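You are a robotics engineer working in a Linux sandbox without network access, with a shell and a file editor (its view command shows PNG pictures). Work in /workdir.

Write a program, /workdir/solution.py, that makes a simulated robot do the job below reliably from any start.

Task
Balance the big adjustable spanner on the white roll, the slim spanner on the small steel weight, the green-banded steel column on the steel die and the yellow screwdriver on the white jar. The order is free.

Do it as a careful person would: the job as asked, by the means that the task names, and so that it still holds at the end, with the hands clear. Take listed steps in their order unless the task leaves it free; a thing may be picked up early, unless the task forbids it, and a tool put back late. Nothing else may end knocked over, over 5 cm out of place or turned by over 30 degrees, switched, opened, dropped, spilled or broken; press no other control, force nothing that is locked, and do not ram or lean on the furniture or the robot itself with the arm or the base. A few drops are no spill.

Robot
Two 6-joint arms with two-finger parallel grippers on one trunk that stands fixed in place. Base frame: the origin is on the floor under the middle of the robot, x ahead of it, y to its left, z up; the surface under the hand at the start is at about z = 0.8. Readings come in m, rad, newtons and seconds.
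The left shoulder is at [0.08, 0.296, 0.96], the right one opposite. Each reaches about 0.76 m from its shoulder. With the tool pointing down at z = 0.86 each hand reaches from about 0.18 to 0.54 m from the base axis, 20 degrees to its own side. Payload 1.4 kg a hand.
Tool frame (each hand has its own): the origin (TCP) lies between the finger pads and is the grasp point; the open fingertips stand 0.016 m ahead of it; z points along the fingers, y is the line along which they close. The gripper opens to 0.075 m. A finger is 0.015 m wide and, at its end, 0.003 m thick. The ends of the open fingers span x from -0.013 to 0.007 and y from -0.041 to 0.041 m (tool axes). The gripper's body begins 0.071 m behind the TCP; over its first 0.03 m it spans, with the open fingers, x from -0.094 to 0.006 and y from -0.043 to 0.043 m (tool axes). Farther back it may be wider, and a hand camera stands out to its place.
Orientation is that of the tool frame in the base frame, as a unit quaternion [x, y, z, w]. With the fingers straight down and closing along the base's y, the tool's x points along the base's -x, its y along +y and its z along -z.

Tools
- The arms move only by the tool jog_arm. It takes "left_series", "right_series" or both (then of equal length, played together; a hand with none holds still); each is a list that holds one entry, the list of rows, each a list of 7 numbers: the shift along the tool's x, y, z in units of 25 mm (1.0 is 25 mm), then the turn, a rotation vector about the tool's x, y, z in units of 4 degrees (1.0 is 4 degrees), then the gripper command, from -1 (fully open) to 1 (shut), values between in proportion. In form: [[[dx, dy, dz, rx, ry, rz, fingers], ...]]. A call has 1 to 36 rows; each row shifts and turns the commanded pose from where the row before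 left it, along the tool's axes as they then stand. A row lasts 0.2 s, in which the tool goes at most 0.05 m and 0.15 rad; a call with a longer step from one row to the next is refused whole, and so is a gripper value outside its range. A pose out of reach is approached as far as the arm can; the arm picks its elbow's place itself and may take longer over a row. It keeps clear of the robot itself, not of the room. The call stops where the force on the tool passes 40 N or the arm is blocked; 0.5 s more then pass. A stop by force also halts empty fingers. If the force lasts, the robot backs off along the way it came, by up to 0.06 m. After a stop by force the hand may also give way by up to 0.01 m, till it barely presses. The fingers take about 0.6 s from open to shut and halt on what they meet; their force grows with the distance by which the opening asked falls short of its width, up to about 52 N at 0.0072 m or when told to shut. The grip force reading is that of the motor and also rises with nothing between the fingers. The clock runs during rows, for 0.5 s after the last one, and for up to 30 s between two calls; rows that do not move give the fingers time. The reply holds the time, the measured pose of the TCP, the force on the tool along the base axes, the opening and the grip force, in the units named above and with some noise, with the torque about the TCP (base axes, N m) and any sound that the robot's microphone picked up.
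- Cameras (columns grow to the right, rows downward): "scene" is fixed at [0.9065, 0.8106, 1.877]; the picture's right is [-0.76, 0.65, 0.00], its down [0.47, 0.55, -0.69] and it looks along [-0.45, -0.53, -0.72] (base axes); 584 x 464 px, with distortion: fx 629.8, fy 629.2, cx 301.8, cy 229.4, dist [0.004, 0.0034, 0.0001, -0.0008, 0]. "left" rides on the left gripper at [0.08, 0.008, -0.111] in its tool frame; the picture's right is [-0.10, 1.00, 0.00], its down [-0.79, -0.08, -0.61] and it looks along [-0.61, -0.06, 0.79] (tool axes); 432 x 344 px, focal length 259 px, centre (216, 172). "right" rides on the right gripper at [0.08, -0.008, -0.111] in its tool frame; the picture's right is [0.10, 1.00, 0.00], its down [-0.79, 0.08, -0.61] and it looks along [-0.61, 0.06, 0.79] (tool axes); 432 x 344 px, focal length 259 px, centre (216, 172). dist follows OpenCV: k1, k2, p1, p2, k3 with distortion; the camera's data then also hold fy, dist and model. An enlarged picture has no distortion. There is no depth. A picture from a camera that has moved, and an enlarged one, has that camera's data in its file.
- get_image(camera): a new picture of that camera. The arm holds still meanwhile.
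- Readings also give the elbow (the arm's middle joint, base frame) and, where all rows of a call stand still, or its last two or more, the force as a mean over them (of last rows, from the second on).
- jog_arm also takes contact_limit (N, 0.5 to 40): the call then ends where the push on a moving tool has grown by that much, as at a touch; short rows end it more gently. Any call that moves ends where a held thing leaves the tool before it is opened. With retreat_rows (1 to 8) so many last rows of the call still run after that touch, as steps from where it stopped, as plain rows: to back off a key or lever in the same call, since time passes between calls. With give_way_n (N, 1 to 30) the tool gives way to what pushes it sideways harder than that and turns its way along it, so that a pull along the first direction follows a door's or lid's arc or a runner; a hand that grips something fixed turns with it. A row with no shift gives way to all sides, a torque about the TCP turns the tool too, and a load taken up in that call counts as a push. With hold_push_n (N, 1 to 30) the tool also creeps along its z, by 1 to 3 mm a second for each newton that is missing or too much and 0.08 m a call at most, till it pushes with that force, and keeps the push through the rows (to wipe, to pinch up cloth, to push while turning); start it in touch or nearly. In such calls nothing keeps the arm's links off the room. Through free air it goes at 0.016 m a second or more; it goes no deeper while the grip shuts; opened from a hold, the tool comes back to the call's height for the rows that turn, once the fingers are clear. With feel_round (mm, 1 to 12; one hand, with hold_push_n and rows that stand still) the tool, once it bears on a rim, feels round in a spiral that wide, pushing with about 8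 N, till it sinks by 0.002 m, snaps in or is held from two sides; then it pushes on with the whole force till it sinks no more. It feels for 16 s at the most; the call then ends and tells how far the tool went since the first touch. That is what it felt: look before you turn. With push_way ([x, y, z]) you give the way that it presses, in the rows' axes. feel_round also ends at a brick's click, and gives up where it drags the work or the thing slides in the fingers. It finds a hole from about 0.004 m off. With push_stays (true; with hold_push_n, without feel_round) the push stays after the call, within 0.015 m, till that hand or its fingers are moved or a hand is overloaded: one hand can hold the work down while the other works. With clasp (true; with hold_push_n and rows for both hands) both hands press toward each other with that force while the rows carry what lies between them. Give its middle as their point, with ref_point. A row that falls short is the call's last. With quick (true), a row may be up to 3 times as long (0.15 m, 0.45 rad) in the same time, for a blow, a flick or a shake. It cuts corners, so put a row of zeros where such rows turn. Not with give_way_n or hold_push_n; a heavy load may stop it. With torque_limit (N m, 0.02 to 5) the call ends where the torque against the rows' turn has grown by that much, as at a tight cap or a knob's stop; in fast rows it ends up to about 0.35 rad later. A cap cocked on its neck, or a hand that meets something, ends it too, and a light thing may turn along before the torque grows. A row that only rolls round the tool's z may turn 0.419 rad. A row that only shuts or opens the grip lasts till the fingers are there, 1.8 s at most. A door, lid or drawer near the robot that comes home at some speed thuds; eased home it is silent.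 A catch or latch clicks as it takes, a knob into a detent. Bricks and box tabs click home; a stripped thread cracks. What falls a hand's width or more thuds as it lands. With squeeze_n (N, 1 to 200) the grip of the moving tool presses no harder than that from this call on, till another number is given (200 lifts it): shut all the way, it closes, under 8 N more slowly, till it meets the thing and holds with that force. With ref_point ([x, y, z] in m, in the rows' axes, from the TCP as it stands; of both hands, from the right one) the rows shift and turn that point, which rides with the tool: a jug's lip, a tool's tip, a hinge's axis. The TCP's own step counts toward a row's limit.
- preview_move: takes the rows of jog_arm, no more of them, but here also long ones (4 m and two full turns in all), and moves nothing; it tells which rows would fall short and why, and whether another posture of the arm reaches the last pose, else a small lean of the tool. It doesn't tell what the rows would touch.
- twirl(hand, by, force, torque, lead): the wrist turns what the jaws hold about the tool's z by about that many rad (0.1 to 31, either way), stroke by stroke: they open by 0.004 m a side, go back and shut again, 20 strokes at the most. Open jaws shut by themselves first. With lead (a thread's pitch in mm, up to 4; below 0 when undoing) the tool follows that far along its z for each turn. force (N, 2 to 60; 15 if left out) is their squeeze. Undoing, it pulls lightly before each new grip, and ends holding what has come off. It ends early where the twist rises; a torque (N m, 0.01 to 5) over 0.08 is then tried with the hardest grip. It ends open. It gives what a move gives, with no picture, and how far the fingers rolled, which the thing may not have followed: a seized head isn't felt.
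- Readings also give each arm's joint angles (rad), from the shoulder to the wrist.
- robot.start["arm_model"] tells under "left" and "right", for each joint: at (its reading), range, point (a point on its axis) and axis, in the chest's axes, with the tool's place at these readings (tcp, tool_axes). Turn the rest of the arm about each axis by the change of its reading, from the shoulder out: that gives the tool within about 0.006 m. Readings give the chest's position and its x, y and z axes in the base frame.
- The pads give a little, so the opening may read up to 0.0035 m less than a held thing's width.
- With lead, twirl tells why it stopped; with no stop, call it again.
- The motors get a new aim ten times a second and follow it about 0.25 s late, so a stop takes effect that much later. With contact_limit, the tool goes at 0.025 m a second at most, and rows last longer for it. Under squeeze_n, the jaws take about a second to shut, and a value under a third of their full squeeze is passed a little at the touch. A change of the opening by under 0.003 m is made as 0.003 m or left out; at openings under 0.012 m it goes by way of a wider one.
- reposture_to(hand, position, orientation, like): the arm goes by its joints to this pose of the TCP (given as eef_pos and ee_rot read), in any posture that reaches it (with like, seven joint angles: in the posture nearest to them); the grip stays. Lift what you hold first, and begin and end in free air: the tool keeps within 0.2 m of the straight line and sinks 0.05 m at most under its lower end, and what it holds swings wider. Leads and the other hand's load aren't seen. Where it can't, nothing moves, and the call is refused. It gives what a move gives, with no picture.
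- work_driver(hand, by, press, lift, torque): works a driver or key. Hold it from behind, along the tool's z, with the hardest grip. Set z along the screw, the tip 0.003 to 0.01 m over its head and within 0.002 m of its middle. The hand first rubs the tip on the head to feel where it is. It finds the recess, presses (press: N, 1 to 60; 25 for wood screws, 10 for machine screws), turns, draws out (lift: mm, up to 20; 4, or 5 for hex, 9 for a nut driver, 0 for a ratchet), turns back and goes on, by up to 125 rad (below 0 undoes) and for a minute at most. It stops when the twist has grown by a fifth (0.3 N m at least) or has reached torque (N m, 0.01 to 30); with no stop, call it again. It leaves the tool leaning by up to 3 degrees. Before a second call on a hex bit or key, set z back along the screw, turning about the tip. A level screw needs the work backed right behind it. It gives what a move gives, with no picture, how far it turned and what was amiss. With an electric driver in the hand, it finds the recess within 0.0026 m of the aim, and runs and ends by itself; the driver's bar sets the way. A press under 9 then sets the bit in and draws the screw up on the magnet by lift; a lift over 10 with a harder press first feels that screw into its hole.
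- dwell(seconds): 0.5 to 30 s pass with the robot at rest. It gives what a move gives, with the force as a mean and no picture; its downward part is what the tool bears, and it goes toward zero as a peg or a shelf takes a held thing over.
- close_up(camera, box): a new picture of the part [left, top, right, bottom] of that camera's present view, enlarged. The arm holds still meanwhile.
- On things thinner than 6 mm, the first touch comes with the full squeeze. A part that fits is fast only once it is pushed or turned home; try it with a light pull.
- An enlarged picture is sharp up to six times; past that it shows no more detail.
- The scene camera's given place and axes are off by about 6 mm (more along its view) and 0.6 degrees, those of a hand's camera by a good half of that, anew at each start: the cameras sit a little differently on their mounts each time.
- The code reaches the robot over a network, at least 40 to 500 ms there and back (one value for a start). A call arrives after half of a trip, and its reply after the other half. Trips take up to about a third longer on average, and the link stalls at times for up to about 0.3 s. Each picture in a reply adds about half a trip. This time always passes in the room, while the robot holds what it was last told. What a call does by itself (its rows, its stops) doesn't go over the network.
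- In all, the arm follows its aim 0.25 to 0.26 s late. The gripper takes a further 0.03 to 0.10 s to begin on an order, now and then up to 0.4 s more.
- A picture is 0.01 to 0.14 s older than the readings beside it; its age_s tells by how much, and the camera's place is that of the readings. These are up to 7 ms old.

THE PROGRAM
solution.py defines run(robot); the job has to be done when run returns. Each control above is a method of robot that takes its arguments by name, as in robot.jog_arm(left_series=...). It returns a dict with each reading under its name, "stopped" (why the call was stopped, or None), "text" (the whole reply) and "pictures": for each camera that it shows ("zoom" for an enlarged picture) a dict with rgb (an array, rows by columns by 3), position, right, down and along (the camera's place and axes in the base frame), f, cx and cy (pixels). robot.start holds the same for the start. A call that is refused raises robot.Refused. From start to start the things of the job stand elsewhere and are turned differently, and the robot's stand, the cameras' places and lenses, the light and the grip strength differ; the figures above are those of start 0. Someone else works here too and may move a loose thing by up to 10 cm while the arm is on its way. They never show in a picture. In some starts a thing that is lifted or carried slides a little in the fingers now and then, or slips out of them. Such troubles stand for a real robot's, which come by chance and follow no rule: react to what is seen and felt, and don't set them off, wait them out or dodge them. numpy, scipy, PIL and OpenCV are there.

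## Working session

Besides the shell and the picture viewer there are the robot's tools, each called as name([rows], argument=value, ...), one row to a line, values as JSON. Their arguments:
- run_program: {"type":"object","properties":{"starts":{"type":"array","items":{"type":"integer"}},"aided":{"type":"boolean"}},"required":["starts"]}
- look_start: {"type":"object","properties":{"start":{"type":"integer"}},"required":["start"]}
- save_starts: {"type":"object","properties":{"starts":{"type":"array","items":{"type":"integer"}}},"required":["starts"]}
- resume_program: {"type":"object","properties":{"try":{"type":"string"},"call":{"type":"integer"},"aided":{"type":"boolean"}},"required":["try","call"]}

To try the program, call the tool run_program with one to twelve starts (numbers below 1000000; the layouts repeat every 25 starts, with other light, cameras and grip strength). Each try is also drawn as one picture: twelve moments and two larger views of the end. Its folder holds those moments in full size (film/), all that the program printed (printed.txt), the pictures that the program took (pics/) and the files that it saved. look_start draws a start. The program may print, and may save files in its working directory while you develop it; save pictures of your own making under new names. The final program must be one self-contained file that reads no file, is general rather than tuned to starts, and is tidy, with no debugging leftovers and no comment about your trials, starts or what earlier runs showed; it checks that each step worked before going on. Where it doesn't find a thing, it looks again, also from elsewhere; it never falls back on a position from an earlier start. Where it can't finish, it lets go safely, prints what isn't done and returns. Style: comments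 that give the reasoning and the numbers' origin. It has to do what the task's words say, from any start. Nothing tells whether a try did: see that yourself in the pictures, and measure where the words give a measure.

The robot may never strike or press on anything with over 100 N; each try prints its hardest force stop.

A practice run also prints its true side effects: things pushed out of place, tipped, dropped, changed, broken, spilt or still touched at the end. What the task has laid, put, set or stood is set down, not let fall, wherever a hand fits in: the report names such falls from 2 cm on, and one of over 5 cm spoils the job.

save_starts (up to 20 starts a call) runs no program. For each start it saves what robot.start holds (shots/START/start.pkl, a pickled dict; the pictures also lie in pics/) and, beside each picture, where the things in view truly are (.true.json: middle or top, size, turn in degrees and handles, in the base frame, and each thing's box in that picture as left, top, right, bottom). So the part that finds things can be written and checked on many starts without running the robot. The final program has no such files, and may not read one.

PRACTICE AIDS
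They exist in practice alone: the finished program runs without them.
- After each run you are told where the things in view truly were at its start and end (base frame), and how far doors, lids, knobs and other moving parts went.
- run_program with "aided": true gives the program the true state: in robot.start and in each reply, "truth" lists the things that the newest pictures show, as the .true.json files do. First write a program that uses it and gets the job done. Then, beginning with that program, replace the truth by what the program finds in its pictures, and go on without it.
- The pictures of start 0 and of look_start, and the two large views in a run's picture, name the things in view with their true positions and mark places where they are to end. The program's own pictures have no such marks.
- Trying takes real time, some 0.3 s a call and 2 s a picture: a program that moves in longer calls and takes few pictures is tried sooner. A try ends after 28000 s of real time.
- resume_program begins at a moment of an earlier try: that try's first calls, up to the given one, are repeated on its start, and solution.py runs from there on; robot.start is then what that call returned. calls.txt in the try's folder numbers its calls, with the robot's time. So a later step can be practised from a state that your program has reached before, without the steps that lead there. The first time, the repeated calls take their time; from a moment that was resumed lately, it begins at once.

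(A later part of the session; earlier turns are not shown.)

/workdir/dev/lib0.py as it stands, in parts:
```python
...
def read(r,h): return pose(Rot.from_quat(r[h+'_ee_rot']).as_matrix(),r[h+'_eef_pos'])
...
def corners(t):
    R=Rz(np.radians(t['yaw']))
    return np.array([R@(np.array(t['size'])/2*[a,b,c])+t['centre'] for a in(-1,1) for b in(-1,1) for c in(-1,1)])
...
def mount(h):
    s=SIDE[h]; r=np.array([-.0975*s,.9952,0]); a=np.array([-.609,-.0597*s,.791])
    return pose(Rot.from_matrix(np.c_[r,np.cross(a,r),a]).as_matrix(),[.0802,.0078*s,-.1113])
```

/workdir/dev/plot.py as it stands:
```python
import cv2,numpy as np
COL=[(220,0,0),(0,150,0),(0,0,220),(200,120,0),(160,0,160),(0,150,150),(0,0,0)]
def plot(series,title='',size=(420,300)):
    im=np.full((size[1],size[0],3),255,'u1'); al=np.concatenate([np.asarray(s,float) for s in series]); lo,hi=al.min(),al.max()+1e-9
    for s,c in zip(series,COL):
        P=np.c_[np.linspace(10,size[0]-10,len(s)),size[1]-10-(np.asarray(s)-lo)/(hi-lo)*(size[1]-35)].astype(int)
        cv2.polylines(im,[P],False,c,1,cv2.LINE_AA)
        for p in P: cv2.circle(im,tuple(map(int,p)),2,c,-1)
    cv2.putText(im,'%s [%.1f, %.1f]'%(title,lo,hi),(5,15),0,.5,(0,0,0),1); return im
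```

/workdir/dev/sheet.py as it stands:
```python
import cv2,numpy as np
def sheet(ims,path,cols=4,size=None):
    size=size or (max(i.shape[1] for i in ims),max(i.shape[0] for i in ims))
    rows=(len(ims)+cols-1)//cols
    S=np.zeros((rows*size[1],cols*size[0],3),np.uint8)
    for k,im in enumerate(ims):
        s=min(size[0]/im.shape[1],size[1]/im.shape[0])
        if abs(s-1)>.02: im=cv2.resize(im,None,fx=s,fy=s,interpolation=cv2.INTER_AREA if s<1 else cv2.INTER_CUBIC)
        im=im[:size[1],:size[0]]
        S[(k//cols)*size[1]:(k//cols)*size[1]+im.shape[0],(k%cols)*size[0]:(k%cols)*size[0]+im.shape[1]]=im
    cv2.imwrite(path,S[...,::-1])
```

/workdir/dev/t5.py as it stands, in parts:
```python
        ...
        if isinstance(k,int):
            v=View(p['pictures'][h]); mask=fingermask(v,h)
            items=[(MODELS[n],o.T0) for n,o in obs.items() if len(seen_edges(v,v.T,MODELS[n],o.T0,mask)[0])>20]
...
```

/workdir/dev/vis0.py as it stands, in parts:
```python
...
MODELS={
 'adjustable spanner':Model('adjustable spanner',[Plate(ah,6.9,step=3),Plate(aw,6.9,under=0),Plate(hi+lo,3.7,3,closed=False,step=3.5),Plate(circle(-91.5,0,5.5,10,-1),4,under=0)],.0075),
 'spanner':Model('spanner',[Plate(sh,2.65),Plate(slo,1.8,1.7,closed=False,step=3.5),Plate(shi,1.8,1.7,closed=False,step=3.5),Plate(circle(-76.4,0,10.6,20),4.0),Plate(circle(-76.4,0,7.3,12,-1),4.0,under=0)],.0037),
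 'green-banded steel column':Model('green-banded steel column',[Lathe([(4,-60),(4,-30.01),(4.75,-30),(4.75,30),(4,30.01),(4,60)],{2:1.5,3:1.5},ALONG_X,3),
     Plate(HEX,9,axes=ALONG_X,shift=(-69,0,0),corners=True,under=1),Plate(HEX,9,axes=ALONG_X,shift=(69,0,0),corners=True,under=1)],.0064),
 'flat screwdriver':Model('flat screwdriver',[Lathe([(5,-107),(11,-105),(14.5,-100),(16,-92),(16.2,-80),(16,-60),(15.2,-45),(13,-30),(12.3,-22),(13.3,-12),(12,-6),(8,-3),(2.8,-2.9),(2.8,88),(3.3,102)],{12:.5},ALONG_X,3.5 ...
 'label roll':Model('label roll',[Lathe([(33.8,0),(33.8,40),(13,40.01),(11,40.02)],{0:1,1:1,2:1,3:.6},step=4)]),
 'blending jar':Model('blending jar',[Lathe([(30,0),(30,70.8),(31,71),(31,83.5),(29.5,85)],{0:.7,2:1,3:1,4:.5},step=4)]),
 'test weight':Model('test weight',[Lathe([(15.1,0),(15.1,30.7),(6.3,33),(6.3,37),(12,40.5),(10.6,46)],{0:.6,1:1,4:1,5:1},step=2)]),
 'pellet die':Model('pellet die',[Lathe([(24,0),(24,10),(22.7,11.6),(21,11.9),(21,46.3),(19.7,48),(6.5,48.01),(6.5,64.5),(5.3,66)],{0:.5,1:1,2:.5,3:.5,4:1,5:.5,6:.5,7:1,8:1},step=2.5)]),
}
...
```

View /workdir/viz/a.png

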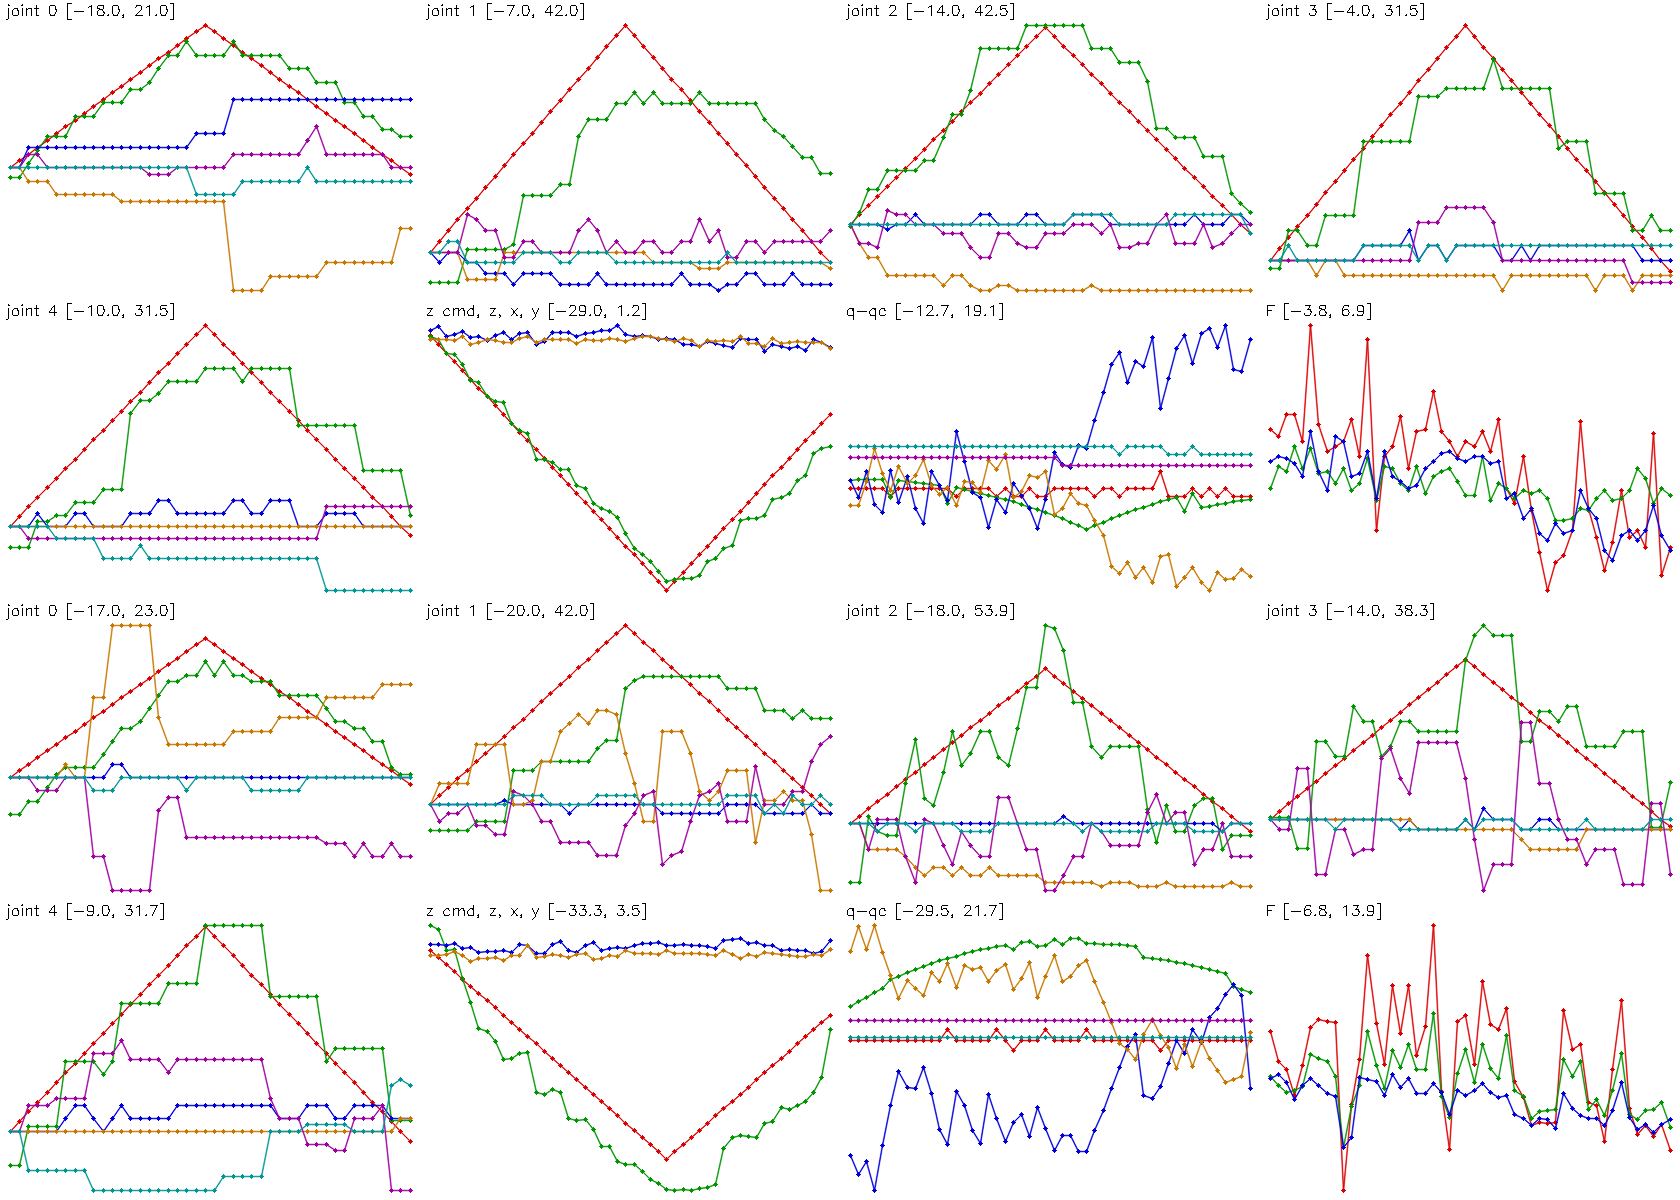

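```bash
mkdir -p /workdir/dev/src; cd /workdir/dev/src; cat > 10_base.py <<'E'
"""Balance four tools on four supports.

The eight things are found by fitting their outlines to the edges in the pictures.  The same fits
tell how far each arm truly is from its readings, so a tool is grasped, and then lowered on to its
support, by what the hand's own camera sees.  Each tool is looked at again once the hand is clear.
"""
import itertools
import math

import cv2
import numpy as np
from scipy.spatial.transform import Rotation

MM = 1e-3
DEG = math.pi / 180
BENCH = 0.8                      # height of the bench top, from the task

# ---------------------------------------------------------------------------------------------
# Geometry.  A pose is a 4 x 4 matrix.

X, Y, Z = np.eye(3)
inv = np.linalg.inv
norm = np.linalg.norm


def rot(vector):
    return cv2.Rodrigues(np.asarray(vector, float))[0]


def rotvec(R):
    return Rotation.from_matrix(R).as_rotvec()


def pose(R, p=(0, 0, 0)):
    T = np.eye(4)
    T[:3, :3], T[:3, 3] = R, p
    return T


def shift(p):
    return pose(np.eye(3), p)


def twist(v):
    return pose(rot(v[3:]), v[:3])


def at(T, points):
    return np.asarray(points) @ T[:3, :3].T + T[:3, 3]


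def unit(v):
    return v / np.maximum(norm(v, axis=-1, keepdims=True), 1e-12)


def heading(T):
    return math.atan2(T[1, 0], T[0, 0])


def sigmas(mm, degrees):
    return np.r_[np.broadcast_to(mm, 3) * MM, np.broadcast_to(degrees, 3) * DEG]


# ---------------------------------------------------------------------------------------------
# The arms' kinematics, in closed form.  Lengths and joint ranges are those of the robot's
# "arm_model"; the third of its seven joints never moves and is left out.

SIDE = {'left': 1, 'right': -1}
SHOULDER = {hand: np.array([0.06, 0.3 * side, 0.96]) for hand, side in SIDE.items()}
UPPER, FORE, BEND = 0.264, math.hypot(0.245, 0.06), math.atan2(0.06, 0.245)
OFFSET, WRIST = 0.02, 0.074
TOOL = np.array([0.044, 0, 0.1663])          # from the wrist to the TCP, in tool axes
DOWN = np.diag([-1., 1, -1])                 # the tool's axes with the fingers straight down
# The elbow is straight at 0.24 rad; below 0.55 the controller no longer follows exactly.
Q_LOW = np.array([-2.58, -1.53, 0.55, -1.536, 0.035, -2.059])
Q_HIGH = np.array([3.0, 2.059, 3.05, 1.536, 3.1, 2.059])


def forward(hand, q):
    side = SIDE[hand]
    swing, pitch, fore = rot(-side * q[0] * Z), q[1] + q[2] + q[3] - math.pi, q[1] + q[2] - BEND
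    wrist = [OFFSET + UPPER * math.sin(q[1]) + FORE * math.sin(fore) - WRIST * math.sin(pitch), 0,
             UPPER * math.cos(q[1]) + FORE * math.cos(fore) - WRIST * math.cos(pitch)]
    R = swing @ rot(pitch * Y) @ rot(side * (q[4] - math.pi / 2) * X) @ rot(side * q[5] * Z) @ DOWN
    return pose(R, SHOULDER[hand] + swing @ wrist + R @ TOOL)


def inverse(hand, T):
    """The joint angles for a pose of the tool, or None if it is out of reach."""
    side = SIDE[hand]
    x, y, z = T[:3, 3] - T[:3, :3] @ TOOL - SHOULDER[hand]
    swing = math.atan2(y, x)
    M = rot(-swing * Z) @ T[:3, :3] @ DOWN
    pitch = math.atan2(M[0, 2], M[2, 2])
    r, z = math.hypot(x, y) - OFFSET + WRIST * math.sin(pitch), z + WRIST * math.cos(pitch)
    cosine = (r * r + z * z - UPPER ** 2 - FORE ** 2) / (2 * UPPER * FORE)
    if abs(cosine) > 1:
        return None
    elbow = math.acos(cosine)
    lift = math.atan2(r, z) - math.atan2(FORE * math.sin(elbow), UPPER + FORE * cosine)
    return np.array([-side * swing, lift, elbow + BEND, pitch + math.pi - lift - elbow - BEND,
                     math.acos(np.clip(side * M[1, 2], -1, 1)), side * math.atan2(M[1, 0], M[1, 1])])


def slack(q):
    """How far (rad) a posture is from the nearest joint limit."""
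    return -1. if q is None else min((q - Q_LOW).min(), (Q_HIGH - q).min())


def read_pose(reply, hand):
    return pose(Rotation.from_quat(reply[hand + '_ee_rot']).as_matrix(), reply[hand + '_eef_pos'])


E
cat > 20_shapes.py <<'E'
# ---------------------------------------------------------------------------------------------
# Shapes.  Each part, given in mm, tells which edges it shows to an eye: as points, their
# directions, and weights for how surely an edge is to be seen there.

ALONG_X = np.array([[0, 0, 1.], [1, 0, 0], [0, 1, 0]])     # lays a part's own z along the thing's x


def dotted(corners, step):
    """Points every `step` along a line through the corners, with the line's direction at each."""
    points, directions = [], []
    for a, b in zip(corners, corners[1:]):
        n = max(1, round(norm(b - a) / step))
        points.append(a + np.outer((np.arange(n) + .5) / n, b - a))
        directions.append(np.tile(unit(b - a), (n, 1)))
    return np.vstack(points), np.vstack(directions)


def circle(x, r, n, way=1):
    return [(x + r * math.cos(a), r * math.sin(a)) for a in way * np.arange(n) * 2 * math.pi / n]


class Turned:
    """A body of revolution with the profile (r, z); `rims` weighs the rims that show as creases."""

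    def __init__(self, profile, rims, step, axes=np.eye(3)):
        self.profile, self.rims, self.step, self.axes = np.array(profile, float), rims, step, axes

    def edges(self, eye):
        eye = eye @ self.axes
        far, bearing = math.hypot(eye[0], eye[1]), math.atan2(eye[1], eye[0])
        slopes = np.vstack([[1, 0], np.diff(self.profile, axis=0), [-1, 0]])
        P, D, W = [], [], []
        for i, (r, z) in enumerate(self.profile):
            n = max(16, int(2 * math.pi * r / self.step))
            a = (np.arange(n) + .5) * 2 * math.pi / n
            below, above = (dz * (far * np.cos(a) - r) > dr * (eye[2] - z) for dr, dz in slopes[i:i + 2])
            cos, sin = np.cos(a + bearing), np.sin(a + bearing)
            P.append(np.c_[r * cos, r * sin, np.full(n, z)])
            D.append(np.c_[-sin, cos, np.zeros(n)])
            # A foot's outline merges with its shadow.
            W.append(np.where(below != above, 1 if z else .6, below * self.rims.get(i, 0)))
        for (r, z), (dr, dz) in zip(self.profile, slopes[1:]):
            cos = (r + dr / max(dz, 1e-6) * (eye[2] - z)) / far
            if abs(cos) < 1 and dz > 1.4:
                for a in bearing + math.acos(cos), bearing - math.acos(cos):
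                    out = np.array([math.cos(a), math.sin(a), 0])
                    points, directions = dotted([r * out + z * Z, (r + dr) * out + (z + dz) * Z], self.step)
                    P.append(points)
                    D.append(directions)
                    W.append(np.ones(len(points)))
        return np.vstack(P) @ self.axes.T, np.vstack(D) @ self.axes.T, np.concatenate(W)

    def inside(self, points):
        x, y, z = np.moveaxis(points @ self.axes, -1, 0)
        radii = [np.interp(z + d, self.profile[:, 1], self.profile[:, 0], 0, 0) for d in (-.1, .1)]
        return np.hypot(x, y) < np.minimum(*radii) - .15

    def hulls(self):
        rings = [np.c_[circle(0, r, 16), np.full(16, z)] @ self.axes.T for r, z in self.profile]
        return [np.vstack(pair) for pair in zip(rings, rings[1:])]


class Plate:
    """An outline (material on its left), `half` thick to each side, its edges rounded by `bevel`."""

    def __init__(self, outline, half, step=2.5, bevel=0., closed=True, hole=False):
        self.corners = np.c_[outline, np.zeros(len(outline))]
        self.half, self.bevel, self.hole = half, bevel, hole
        self.P, self.D = dotted(np.vstack([self.corners, self.corners[:int(closed)]]), step)

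    def edges(self, eye):
        out = np.cross(self.D, Z)
        if self.bevel:
            graze = unit(np.cross(self.D, eye - self.P))
            graze *= np.sign((graze * out).sum(1))[:, None]
            P = self.P + self.bevel * (graze - out) + (self.half - self.bevel) * np.sign(graze[:, 2:]) * Z
            return P, self.D, np.ones(len(P))
        facing = ((eye - self.P) * out).sum(1) > 0
        near = np.sign(eye[2]) * self.half * Z
        return (np.vstack([self.P + near, self.P - near]), np.vstack([self.D, self.D]),
                np.r_[facing | (abs(eye[2]) > self.half), facing * (0 if self.hole else .4)])

    def inside(self, points):
        return np.zeros(points.shape[:-1], bool)

    def hulls(self):
        return [] if self.hole else [np.vstack([self.corners + self.half * Z, self.corners - self.half * Z])]


class Nut(Plate):
    """A hexagon round the thing's x axis at `x`, lying on a flat."""

    def __init__(self, x, radius, half):
        super().__init__(circle(0, radius, 6), half)
        self.middle, self.radius = x * X, radius

    def edges(self, eye):
        eye = (eye - self.middle) @ ALONG_X
        parts = [super().edges(eye)]
        flats = np.cross(np.roll(self.corners, -1, 0) - self.corners, Z)
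        facing = ((eye - self.corners) * flats).sum(1) > 0
        for corner, a, b in zip(self.corners, facing, np.roll(facing, 1)):
            P, D = dotted([corner - self.half * Z, corner + self.half * Z], 2.5)
            parts.append((P, D, np.full(len(P), .5 * (a or b))))
        P, D, W = map(np.concatenate, zip(*parts))
        return P @ ALONG_X.T + self.middle, D @ ALONG_X.T, W

    def inside(self, points):
        x, y, z = np.moveaxis(points - self.middle, -1, 0)
        return (np.hypot(y, z) < .85 * self.radius) & (abs(x) < self.half - .1)

    def hulls(self):
        return [hull @ ALONG_X.T + self.middle for hull in super().hulls()]


class Shape:
    """A thing's parts.  `rest` is its origin's height over the bench, `paint` a colour and its spots."""

    def __init__(self, parts, rest=0., paint=None):
        self.parts, self.rest, self.paint = parts, rest * MM, paint
        self.hulls = [hull * MM for part in parts for hull in part.hulls()]
        self.points = np.vstack(self.hulls)
        self.top, self.radius = self.points[:, 2].max(), self.points[:, 1].max()

    def edges(self, eye):
        eye = eye / MM
        P, D, W = map(np.concatenate, zip(*(part.edges(eye) for part in self.parts)))
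        P, D, W = P[W > 0], D[W > 0], W[W > 0]
        rays = P[:, None] + unit(eye - P)[:, None] * np.geomspace(.4, 70, 26)[:, None]
        free = ~np.any([part.inside(rays).any(1) for part in self.parts], 0)
        return P[free] * MM, D[free], W[free]


def flanks(half_widths):
    return [(x, w) for x, w in half_widths[::-1]], [(x, -w) for x, w in half_widths]


# The sizes were measured in enlarged pictures of the things, taken from several sides.  A tool's x
# runs along it, toward its jaws or blade; a support's origin is the middle of its foot.
BIG, SLIM, COLUMN, DRIVER = 'adjustable spanner', 'slim spanner', 'column', 'screwdriver'
ROLL, WEIGHT, DIE, JAR = 'roll', 'weight', 'die', 'jar'
SUPPORT = {BIG: ROLL, SLIM: WEIGHT, COLUMN: DIE, DRIVER: JAR}
GREEN, YELLOW, RED, WHITE = range(8, 12)     # numbered on from the eight directions of an edge
SHAPES = {
    BIG: Shape([
        Plate([(42, -11.4), (46.4, -18.7), (57.8, -23.8), (60.2, -22.8), (62.4, -16.6), (66.6, -18.1),
               (64.9, -24.8), (66.3, -28), (73.1, -29.5), (78.8, -28.4), (87.9, -23.4), (96.6, -17),
               (96.9, -14.2), (71.1, -4.6), (75, 6.1), (101, -3.4), (101.7, 1.9), (99.1, 7.5), (93.3, 15.5),
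               (87.5, 19.7), (76, 23.1), (66.1, 25.1), (54.5, 23.5), (43.1, 21.5), (40, 18.7), (36.6, 9.6),
               (34.8, 2.8)], 6.9, 3),
        Plate([(55.6, 11.9), (69.8, 6.7), (63.1, -11.4), (48.9, -6.2)], 6.9, hole=True),
        Plate(sum(flanks([(-102.5, 2.6), (-99.3, 8.2), (-92, 10.6), (-39, 9.7), (4, 9.7), (19, 10.6),
                          (34, 12.5)]), []), 3.7, 3.5, bevel=3, closed=False),
        Plate(circle(-91.5, 5.5, 10, -1), 3.7, hole=True)], rest=7.5),
    SLIM: Shape([
        Plate([(60.1, -4.5), (63.2, -9.1), (68.1, -12.5), (73.7, -13.5), (79.4, -12.4), (84.4, -9),
               (87.4, -4.6), (86.9, -2), (73.3, -5.6), (68, 0), (69.7, 7.4), (83.1, 10.7), (83.4, 12.6),
               (80.3, 15), (74.4, 16.4), (68.7, 15.6), (63.4, 12.3), (60, 7.1), (58.7, 1.2)], 2.65),
        *[Plate(flank, 1.8, 3.5, bevel=1.7, closed=False)
          for flank in flanks([(-66.5, 7), (-56, 5.9), (-33, 6.15), (10, 6.9), (45, 7.7), (61, 9.6)])],
        Plate(circle(-76.4, 10.6, 20), 4),
        Plate(circle(-76.4, 7.3, 12, -1), 4, hole=True)], rest=3.7),
    COLUMN: Shape([
        Turned([(3.9, -60), (3.9, -30.01), (4.8, -30), (4.8, 30), (3.9, 30.01), (3.9, 60)],
               {2: 1.5, 3: 1.5}, 3, ALONG_X),
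        Nut(-69, 7.1, 9), Nut(69, 7.1, 9)],
        rest=6.4, paint=(GREEN, [(x, y, 0) for x in (-26, -18, 18, 26) for y in (-2, 2)])),
    DRIVER: Shape([
        Turned([(5, -107), (11, -105), (15, -100), (16.3, -92), (16.3, -80), (16.2, -60), (15.5, -45),
                (13, -30), (12.4, -22), (13.4, -12), (12.3, -6), (8.3, -3), (2.8, -2.9), (2.8, 88), (3.3, 102)],
               {12: .5}, 3.5, ALONG_X)],
        rest=15.3, paint=(YELLOW, [(x, y, 0) for x in (-99, -16, -9) for y in (-7, 7)])),
    ROLL: Shape([
        Turned([(33.9, 0), (33.9, 40), (13, 40.01), (11, 40.02)], {0: 1, 1: 1, 2: 1, 3: .6}, 4)],
        paint=(WHITE, [(x, y, 40) for x, y in circle(0, 24, 8)])),
    WEIGHT: Shape([
        Turned([(15.1, 0), (15.1, 30.7), (6.3, 33), (6.3, 37), (12, 40.5), (10.6, 46)],
               {0: .6, 1: 1, 4: 1, 5: 1}, 2)]),
    DIE: Shape([
        Turned([(24, 0), (24, 10.2), (22.8, 11.7), (21, 12.3), (21, 46.2), (19.8, 47.9), (6.5, 48),
                (6.5, 64.5), (5.3, 66)], {0: .5, 1: 1, 2: .5, 3: .5, 4: 1, 5: .5, 6: .5, 7: 1, 8: 1}, 2.5)]),
    JAR: Shape([
        Turned([(30, 0), (30, 70.7), (31, 71), (31, 83.5), (29.6, 85)], {0: .7, 2: 1, 3: 1, 4: .5}, 4)],
        paint=(RED, [(x, y, 85) for x, y in circle(0, 24, 8)])),
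}

# One finger in tool axes (mm), y counted outward from its pad: the outline that the hand's camera
# sees, from the far edge of the pad round the tip and back along the outer side.  The tip is where
# the task puts it; the rest was triangulated from pictures at several openings.
FINGER = np.array([(-38, 0, -36), (-4, 0, 14), (6, 0, 16), (6, 2.4, 15), (6, 7.5, -12), (6, 22, -50), (6, 23.5, -62)], float)


def finger_edges(opening):
    P, D = dotted(FINGER, 2)
    P = P * MM + opening / 2 * Y
    return np.vstack([P, P * [1, -1, 1]]), np.vstack([D, D * [1, -1, 1]]), np.ones(2 * len(P))


def gripper_hulls(opening):
    """Convex pieces that cover the fingers and the rail on which they run, in tool axes."""
    slices = [[(x, y, z) for x in (far, 7) for y in (0, thick)]
              for far, thick, z in ((-4, 3, 16), (-22, 8, -12), (-50, 23, -50), (-60, 25, -66))]
    pieces = [np.array(a + b) * MM + opening / 2 * Y for a, b in zip(slices, slices[1:])]
    rail = np.array(list(itertools.product((-90, 8), (-65, 65), (-60, -95)))) * MM
    return pieces + [piece * [1, -1, 1] for piece in pieces] + [rail]


E
cat > 30_vision.py <<'E'
# ---------------------------------------------------------------------------------------------
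# Pictures.

# Brightness and two colour differences, so that an edge between equally bright colours counts too.
OPPONENT = np.array([[.58, .58, .58], [-.6, 1.2, -.6], [.8, 0, -.8]])
CHANCE = .12                     # about what an edge response reads on the bare, mottled bench


def ramp(x, low, high):
    return np.clip((x - low) / (high - low), 0, 1)


class View:
    """A picture of one camera, made ready for finding edges."""

    def __init__(self, camera, picture):
        self.camera, self.rgb, self.f = camera, picture['rgb'], picture['f']
        self.centre = np.array([picture['cx'], picture['cy']]) - .5      # counted from a pixel's middle
        self.K = np.array([[self.f, 0, self.centre[0]], [0, self.f, self.centre[1]], [0, 0, 1]])
        if 'dist' in picture:
            lens = self.K.copy()
            lens[1, 1] = picture['fy']
            self.rgb = cv2.undistort(self.rgb, lens, np.array(picture['dist']), None, self.K)
        self.size = np.array(self.rgb.shape[1::-1])
        axes = Rotation.from_matrix(np.c_[picture['right'], picture['down'], picture['along']])
        self.given = pose(axes.as_matrix(), picture['position'])
        # The root evens out the grain between bright and dark parts.
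        image = cv2.GaussianBlur(cv2.transform(np.sqrt(self.rgb.astype('f4') + 10), OPPONENT), (0, 0), .9)
        self.gx, self.gy = cv2.Scharr(image, -1, 1, 0) / 32, cv2.Scharr(image, -1, 0, 1) / 32
        self.grain = float(np.median(norm(self.gx[::3, ::3], axis=2)))
        self.sharp = None

    def pixels(self, C):
        """Where points given in the camera's axes show."""
        return self.centre + self.f * C[..., :2] / np.maximum(C[..., 2:], 5 * MM)

    def holds(self, uv, border=4):
        return ((uv >= border) & (uv < self.size - border)).all(-1)

    def cover(self, hulls, grow):
        """A mask of what the convex hulls (camera axes) hide, grown by some pixels."""
        mask = np.zeros(self.size[::-1], 'u1')
        for hull in hulls:
            if hull[:, 2].max() > 20 * MM:
                outline = cv2.convexHull(np.clip(self.pixels(hull), -2e4, 2e4).round().astype('i4'))
                cv2.fillConvexPoly(mask, outline, 1)
        return cv2.dilate(mask, np.ones((2 * grow + 1,) * 2, 'u1'))

    def responses(self, blur, mask):
        """Maps, from 0 to 1, of edges in eight directions and of four colours, `blur` pixels wide."""
        if self.sharp is None:
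            xx, xy, yy = ((a * b).sum(2) for a, b in ((self.gx, self.gx), (self.gx, self.gy), (self.gy, self.gy)))
            self.sharp = []
            for angle in np.arange(8) * math.pi / 8:
                c, s = math.cos(angle), math.sin(angle)
                across = np.sqrt(np.maximum(c * c * xx + 2 * c * s * xy + s * s * yy, 0))
                along = np.sqrt(np.maximum(xx + yy - across ** 2, 0))
                # Soft slopes, such as those of shadows and sheen, are taken off.
                edge = np.maximum(across - 1.5 * along - .7 * cv2.GaussianBlur(across, (0, 0), 3), 0)
                self.sharp.append(edge / (edge + 4 * self.grain + .2))
            r, g, b = cv2.split(cv2.GaussianBlur(self.rgb.astype('f4'), (0, 0), 1) + 10)
            self.sharp += [ramp(1 - np.maximum(r, b) / g, .04, .16), ramp((np.minimum(r, g) - b) / g, .22, .4),
                           ramp(1 - np.maximum(g, b) / r, .17, .3), ramp(np.minimum(g, r) / np.median(g), 1.1, 1.6)]
        widen = np.ones((2 * round(blur / 2) + 1,) * 2, 'u1')
        maps = np.array([cv2.GaussianBlur(cv2.dilate(m, widen) if k < GREEN else m, (0, 0), max(.6, .45 * blur))
                         for k, m in enumerate(self.sharp)], 'f4')
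        maps[:, mask > 0] = CHANCE
        return maps

    def nearest_edges(self, uv, normals, spread):
        """For each point: how far along its normal the likeliest edge lies, and how clear that is."""
        reach = int(2.5 * spread) + 5
        tangents = normals[:, ::-1] * [1, -1]
        line = uv[:, None] + np.arange(-reach, reach + 1)[:, None] * normals[:, None]
        gx = gy = 0
        for side in (-2, 0, 2):
            where = (line + side * tangents[:, None]).astype('f4')
            gx = gx + cv2.remap(self.gx, where, None, cv2.INTER_LINEAR) / 3
            gy = gy + cv2.remap(self.gy, where, None, cv2.INTER_LINEAR) / 3
        across, along = (abs(gx * d[:, None, :1] + gy * d[:, None, 1:]) for d in (normals, tangents))
        g = norm(across * (across ** 2 / (across ** 2 + 2 * along ** 2 + 1e-9)) ** 2, axis=2)
        a, b, c = g[:, :-2], g[:, 1:-1], g[:, 2:]
        offset = np.arange(1 - reach, reach) + np.clip(.5 * (a - c) / np.minimum(a - 2 * b + c, -1e-9), -.5, .5)
        peak = np.maximum(b - np.minimum(np.roll(b, 3, 1), np.roll(b, -3, 1)), 0) * ((b >= a) & (b > c))
        clear = peak / (peak + 4 * self.grain + .1) * np.exp(-.5 * (offset / spread) ** 2)
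        best = np.arange(len(uv)), clear.argmax(1)
        return offset[best], clear[best]


class Outline:
    """The edges that a thing shows to a camera; T is the thing's pose in the camera's axes."""

    def __init__(self, view, edges, T, paint=None):
        self.view, self.paint = view, paint
        self.P, self.D, self.W = edges
        self.place(T)

    def place(self, T):
        self.T, self.C = T, at(T, self.P)
        self.uv = self.view.pixels(self.C)
        d = self.D @ T[:3, :3].T
        d = d[:, :2] - self.C[:, :2] * d[:, 2:] / np.maximum(self.C[:, 2:], 5 * MM)
        self.normals = unit(d)[:, ::-1] * [1, -1]
        # The dots of an edge that points at the camera crowd together and count for less.
        self.weights = self.W * np.minimum(norm(d, axis=1), 1) * (self.C[:, 2] > 20 * MM)

    def keep_clear_of(self, mask):
        """Drops what is hidden or outside the picture; `shown` is the share that is left."""
        keep = self.view.holds(self.uv) & (self.weights > 0)
        keep[keep] = mask[self.uv[keep, 1].astype(int), self.uv[keep, 0].astype(int)] == 0
        self.shown = self.W[keep].sum() / self.W.sum()
        self.P, self.D, self.W = self.P[keep], self.D[keep], self.W[keep]
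        self.place(self.T)
        return self

    def template(self):
        """Points (camera axes), the response map to be read at each, and weights that sum to 1."""
        C, W = self.C, self.weights / max(self.weights.sum(), 1e-9)
        maps = np.round(np.arctan2(self.normals[:, 1], self.normals[:, 0]) * 8 / math.pi).astype(int) % 8
        if self.paint:
            colour, spots = self.paint
            C, maps = np.vstack([C, at(self.T, np.array(spots) * MM)]), np.r_[maps, [colour] * len(spots)]
            W = np.r_[.75 * W, [.25 / len(spots)] * len(spots)]
        return C, maps, W

    def match(self, spread):
        """Normal equations for the twist (camera axes) that lays the outline on the picture's edges.

        Edges are sought some `spread` mm to each side.  `quality` is the share of them that is there.
        """
        pixels = max(1., spread * MM * self.view.f / np.median(self.C[:, 2]))
        offset, clear = self.view.nearest_edges(self.uv, self.normals, pixels)
        self.quality = (clear * self.weights).sum() / max(self.weights.sum(), 1e-9)
        depth = np.maximum(self.C[:, 2:], 5 * MM)
        a = self.view.f / depth * np.c_[self.normals, -(self.normals * self.C[:, :2]).sum(1) / depth[:, 0]]
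        J, w = np.c_[a, np.cross(self.C, a)], clear * self.weights / pixels ** 2
        return J.T @ (J * w[:, None]), J.T @ (w * offset)


E
cat > 35_world.py <<'E'
# ---------------------------------------------------------------------------------------------
# What is known.

SEEN = .3        # share of a thing's edges that counts as seeing it; a wrong place gives up to about .2
FINGERS = 'fingers'
# How far the readings may be off (mm, degrees).  The cameras' figures are the task's.  An arm's
# error, measured against the things on the bench, is a shift and tilt of its base plus an offset
# in each joint; what these leave over ("drift") changes slowly with the posture.
SCENE_ERROR = sigmas((6, 6, 10), .7)
ARM_ERRORS = {'base': sigmas(6, (.6, .9, .2)), 'joints': np.array([.8, 1.2, 1.2, 2, 1.5, 2.5]) * DEG,
              'drift': sigmas(1.2, .3), 'mount': sigmas(3.5, .35)}


class World:
    """One Gaussian over small corrections to the poses of the things, the arms and the cameras."""

    def __init__(self, start):
        keys = ['scene', *SHAPES, *itertools.product(SIDE, ARM_ERRORS)]
        self.slot = {key: slice(6 * k, 6 * k + 6) for k, key in enumerate(keys)}
        self.x, self.P = np.zeros(6 * len(keys)), np.eye(6 * len(keys)) * MM ** 2
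        self.anchor = {}         # a thing's pose before its correction, in the room or in its holder
        self.holder = {}         # the hand that holds a thing
        self.forget('scene', SCENE_ERROR)
        self.mount, self.q, self.opening = {}, {}, {}
        for hand in SIDE:
            for kind, sigma in ARM_ERRORS.items():
                self.forget((hand, kind), sigma)
            reading = read_pose(start, hand)
            self.mount[hand] = inv(reading) @ View(hand, start['pictures'][hand]).given
            self.q[hand], self.opening[hand] = inverse(hand, reading), start[hand + '_grip_width']

    def forget(self, key, sigma):
        s = self.slot[key]
        self.x[s] = self.P[s] = self.P[:, s] = 0
        self.P[s, s] = np.diag(sigma ** 2)

    def loosen(self, key, sigma):
        self.P[self.slot[key], self.slot[key]] += np.diag(sigma ** 2)

    def put(self, name, T, sigma, hand=None):
        """Notes that a thing is at about this pose in the room, held by this hand if one is given."""
        self.anchor[name], self.holder[name] = inv(self.tool(hand)) @ T if hand else T, hand
        self.forget(name, sigma)

    def moved(self, hand, reading):
        """Takes a new reading of an arm; its drift is half forgotten over half a radian."""
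        q = inverse(hand, reading)
        if q is None:
            return
        kept, s = math.exp(-norm(q - self.q[hand]) / .7), self.slot[hand, 'drift']
        self.q[hand] = q
        self.x[s] *= kept
        self.P[s] *= kept
        self.P[:, s] *= kept
        self.loosen((hand, 'drift'), ARM_ERRORS['drift'] * math.sqrt(1 - kept ** 2))

    def base(self, hand, x):
        return shift(SHOULDER[hand]) @ twist(x[self.slot[hand, 'base']]) @ shift(-SHOULDER[hand])

    def tool(self, hand, q=None, x=None):
        """Where the tool truly is when the joints read q."""
        q, x = self.q[hand] if q is None else q, self.x if x is None else x
        return (self.base(hand, x) @ forward(hand, q + x[self.slot[hand, 'joints']])
                @ twist(x[self.slot[hand, 'drift']]))

    def joints_for(self, hand, T):
        """What the joints must read for the tool to be truly at T; None if it is out of reach."""
        q = inverse(hand, inv(self.base(hand, self.x)) @ T @ inv(twist(self.x[self.slot[hand, 'drift']])))
        return None if q is None else q - self.x[self.slot[hand, 'joints']]

    def camera(self, view, x=None):
        x = self.x if x is None else x
        if view.camera == 'scene':
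            return view.given @ twist(x[self.slot['scene']])
        return self.tool(view.camera, x=x) @ self.lens(view.camera, x)

    def lens(self, hand, x=None):
        """A hand camera's pose in its tool's axes."""
        return self.mount[hand] @ twist((self.x if x is None else x)[self.slot[hand, 'mount']])

    def thing(self, name, x=None):
        x = self.x if x is None else x
        T = self.anchor[name] @ twist(x[self.slot[name]])
        return self.tool(self.holder[name], x=x) @ T if self.holder[name] else T

    def in_hand(self, name):
        return self.anchor[name] @ twist(self.x[self.slot[name]])

    def relative(self, view, name, x):
        if name == FINGERS:
            return inv(self.lens(view.camera, x))
        return inv(self.camera(view, x)) @ self.thing(name, x)

    def jacobian(self, view, name, x):
        """How the corrections move a thing before a camera, as twists in the camera's axes."""
        owners = {view.camera, name, self.holder.get(name)}
        back, J = inv(self.relative(view, name, x)), np.zeros((6, len(x)))
        for key, s in self.slot.items():
            if key in owners or key[0] in owners:
                for k in range(s.start, s.stop):
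                    nudged = x.copy()
                    nudged[k] += 1e-6
                    d = self.relative(view, name, nudged) @ back
                    J[:, k] = d[0, 3], d[1, 3], d[2, 3], d[2, 1], d[0, 2], d[1, 0]
        return J / 1e-6

    def gripper_mask(self, view, x=None):
        if view.camera == 'scene':
            return view.cover([], 0)
        T = inv(self.lens(view.camera, x))
        return view.cover([at(T, hull) for hull in gripper_hulls(self.opening[view.camera])], 2 + int(view.f / 250))

    def outlines(self, view, names, x):
        """The named things' outlines, less what the gripper and the things in front of them hide."""
        if names == [FINGERS]:
            outline = Outline(view, finger_edges(self.opening[view.camera]), self.relative(view, FINGERS, x))
            return {FINGERS: outline.keep_clear_of(view.cover([], 0))}
        poses = {name: self.relative(view, name, x) for name in self.anchor}

        def rank(name):          # seen from above, raised tools hide supports, and supports hide lying tools
            raised = self.thing(name, x)[2, 3] > BENCH + 30 * MM
            return (not self.holder[name], not raised, name in SUPPORT, poses[name][2, 3])

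        mask, found = self.gripper_mask(view, x), {}
        for name in sorted(poses, key=rank):
            shape, T = SHAPES[name], poses[name]
            if not view.holds(view.pixels(at(T, shape.points))).any():
                continue
            if name in names:
                outline = Outline(view, shape.edges(inv(T)[:3, 3]), T, shape.paint).keep_clear_of(mask)
                if outline.shown > .15 and outline.weights.sum() > 12:
                    found[name] = outline
            mask = mask | view.cover([at(T, hull) for hull in shape.hulls], 3)
        return found

    def guesses(self, view, names):
        """Likely corrections, found by trying thousands of them on ever sharper response maps."""
        outlines = self.outlines(view, names, self.x)
        if not outlines:
            return []
        root = np.linalg.cholesky(self.P + 1e-14 * np.eye(len(self.x)))
        parts = []
        for name, outline in outlines.items():
            C, maps, W = outline.template()
            if name != FINGERS and outline.paint:
                W = W * np.where(maps < GREEN, outline.shown ** .5, 1)
            few = (np.arange(len(C)) % (1 + len(C) // 90) == 0) | (maps >= GREEN)
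            C, maps, W = C[few], maps[few], np.where(maps < GREEN, W * (1 + len(W) // 90), W)[few]
            T = self.jacobian(view, name, self.x) @ root
            dC = T[:3].T + np.cross(T[3:].T, C[:, None])
            move = view.f / C[:, None, 2:] * (dC[..., :2] - C[:, None, :2] / C[:, None, 2:] * dC[..., 2:])
            parts.append((view.pixels(C), maps, W, move * view.holds(view.pixels(C))[:, None, None]))
        uv, maps, W, move = map(np.concatenate, zip(*parts))
        # Only the few ways in which the outlines can move by a pixel or more need trying.
        flat = move.transpose(0, 2, 1).reshape(-1, len(self.x))
        _, size, ways = np.linalg.svd(flat / math.sqrt(len(uv)), full_matrices=False)
        ways, size = ways[size > .7][:10], size[size > .7][:10]
        if not len(size):
            return [self.x]
        flat, random = (flat @ ways.T).astype('f4'), np.random.default_rng(0)
        blur = min(5., max(2., size[0] / 3))
        mask = view.cover([], 0) if names == [FINGERS] else self.gripper_mask(view)
        tries = 1.3 * random.standard_normal((int(min(8000, 200 * np.prod(1 + size / blur))), len(size)))
        for blur in blur, max(2., .7 * blur), 2., 1.2:
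            responses = view.responses(blur, mask)
            responses[:, [0, -1]] = responses[:, :, [0, -1]] = CHANCE
            scores = np.zeros(len(tries))
            for k in range(0, len(tries), 1000):
                where = (tries[k:k + 1000].astype('f4') @ flat.T).reshape(-1, len(uv), 2) + (uv + .5).astype('f4')
                u, v = np.moveaxis(np.clip(where.astype('i4'), 0, view.size - 1), -1, 0)
                scores[k:k + 1000] = responses[maps, v, u] @ W
            scores -= .004 * (tries ** 2).sum(1)
            best = []
            for z in tries[np.argsort(-scores)[:600]]:
                if len(best) < 12 and all(norm((z - other) * size) > 1.5 * blur for other in best):
                    best.append(z)
            step = np.minimum(.6 * blur / size, .6)
            tries = np.vstack([best, np.repeat(best, 150, 0) + step * random.standard_normal((150 * len(best), len(size)))])
        return [self.x + root @ (z @ ways) for z in best[:3]]

    def fit(self, view, names, x, spreads):
        """Gauss-Newton from x on the edges and the prior: the corrections, their covariance, the outlines."""
        outlines = self.outlines(view, names, x)
        J = {name: self.jacobian(view, name, x) for name in outlines}
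        prior = H = inv(self.P)
        for spread in spreads:
            H, g = prior.copy(), prior @ (self.x - x)
            for name, outline in outlines.items():
                outline.place(self.relative(view, name, x))
                Hk, gk = outline.match(spread)
                H += J[name].T @ Hk @ J[name]
                g += J[name].T @ gk
            x = x + np.linalg.solve(H, g)
        P = inv(H)
        return x, (P + P.T) / 2, outlines

    def observe(self, view, names=None, search=True):
        """Learns from a picture.  Returns the outlines of the things that it should show, with quality."""
        names = list(self.anchor) if names is None else names
        if view.camera in SIDE:
            self.moved(view.camera, view.given @ inv(self.mount[view.camera]))

        def merit(fitted):
            x, _, outlines = fitted
            surprise = (x - self.x) @ np.linalg.solve(self.P, x - self.x)
            return sum((o.quality - CHANCE) * o.shown ** .5 for o in outlines.values()) - .003 * surprise

        starts = self.guesses(view, names) if search else [self.x]
        if not starts:
            return {}
        x, _, outlines = max((self.fit(view, names, x, (1.5, 1.2, 1, .7, .5, .5, .3)) for x in starts), key=merit)
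        seen = [name for name, outline in outlines.items() if outline.quality > SEEN]
        if seen:
            self.x, self.P, better = self.fit(view, seen, x, (.7, .5, .3, .3))
            outlines.update(better)
        return outlines


E
cd /workdir; cat > dev/dbg.py <<'E'
import pickle,time,glob,sys,os
np.set_printoptions(precision=1,suppress=True,linewidth=200)
TRUE={'adjustable spanner':BIG,'spanner':SLIM,'green-banded steel column':COLUMN,'flat screwdriver':DRIVER,'label roll':ROLL,'test weight':WEIGHT,'pellet die':DIE,'blending jar':JAR}
def true_poses(r):
    out={}
    for t in r.get('truth',[]):
        if t['name'] in TRUE:
            n=TRUE[t['name']]; c=t['centre']
            out[n]=pose(rot(Z*t['yaw']*DEG*(n in SUPPORT)),[c[0],c[1],BENCH+SHAPES[n].rest if c[2]<.82 or n not in SUPPORT else c[2]])
    return out
def draw(view,outlines,scale=1,gamma=.7,mask=None,text=''):
    im=(255*(view.rgb/255.)**gamma).astype('u1')
    if mask is not None: im[cv2.morphologyEx(mask,cv2.MORPH_GRADIENT,np.ones((2,2),'u1'))>0]=(0,120,255)
    im=cv2.resize(im,None,fx=scale,fy=scale,interpolation=cv2.INTER_CUBIC)
    for n,o in outlines.items():
        off,w=view.nearest_edges(o.uv,o.normals,1.)
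        for p,ww in zip(o.uv,w): cv2.circle(im,tuple(map(int,np.round(((p+.5)*scale-.5)*16))),10,(0,255,0) if ww>.25 else (255,0,255),-1,cv2.LINE_AA,4)
    cv2.putText(im,text+' '+' '.join('%s %.2f'%(n[:3],getattr(o,'quality',0)) for n,o in outlines.items()),(3,im.shape[0]-6),0,.42,(255,255,0),1,cv2.LINE_AA)
    return im
E
cat > dev/load.py <<'E'
import glob,sys
sys.path.insert(0,'/workdir/dev')
for _f in sorted(glob.glob('/workdir/dev/src/*.py'))+['/workdir/dev/dbg.py']: exec(compile(open(_f).read(),_f,'exec'))
from sheet import sheet
from plot import plot
E
cat > dev/t6.py <<'E'
exec(open('dev/load.py').read())
ims=[]
for s in (3,19,10):
    st=pickle.load(open(f'shots/{s}/start.pkl','rb')); w=World(st)
    for h,k,r,p in pickle.load(open(f'runs/007_start{s}/log.pkl','rb')):
        if k in('finger','fingerz') and r[h+'_grip_width']>.07:
            w.opening[h]=r[h+'_grip_width']; v=View(h,list(p['pictures'].values())[0]); t=time.time()
            o=w.observe(v,[FINGERS],k=='finger'); print(s,h,k,w.x[w.slot[h,'mount']]*[1e3,1e3,1e3,57,57,57],time.time()-t)
            ims.append(draw(v,o,mask=w.gripper_mask(v) if k=='finger' else None))
sheet(ims,'viz/a.png',4)
E
python3 dev/t6.py
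```

```text
3 left finger [ 0.7 -2.  -0.4  0.7 -0.  -0.1] 0.22453522682189941
3 left fingerz [ 0.5 -1.9 -0.9  0.7  0.1 -0.1] 0.02179121971130371
3 right finger [-4.3 -1.2  0.1  0.8  0.   0.4] 0.1646885871887207
3 right fingerz [-4.2 -1.2 -0.1  0.8 -0.   0.4] 0.02138042449951172
19 left finger [-0.3  1.5  1.4  0.7  0.1 -0.2] 0.1903822422027588
19 left fingerz [-0.5  1.4  1.   0.6  0.2 -0.2] 0.02245330810546875
19 right finger [ 2.5  3.4 -5.2  0.5 -0.  -0. ] 0.16152620315551758
19 right fingerz [ 2.6  3.2 -5.8  0.2 -0.1 -0.1] 0.02313852310180664
10 left finger [-2.7  1.7 -1.4  0.7  0.  -0.2] 0.17912983894348145
10 left fingerz [-2.6  1.7 -1.8  0.6  0.  -0.1] 0.021677017211914062
10 right finger [-1.1  3.4  3.5  0.7 -0.1  0.2] 0.16184115409851074
10 right fingerz [-0.9  3.3  3.3  0.7 -0.2  0.2] 0.020162105560302734
```

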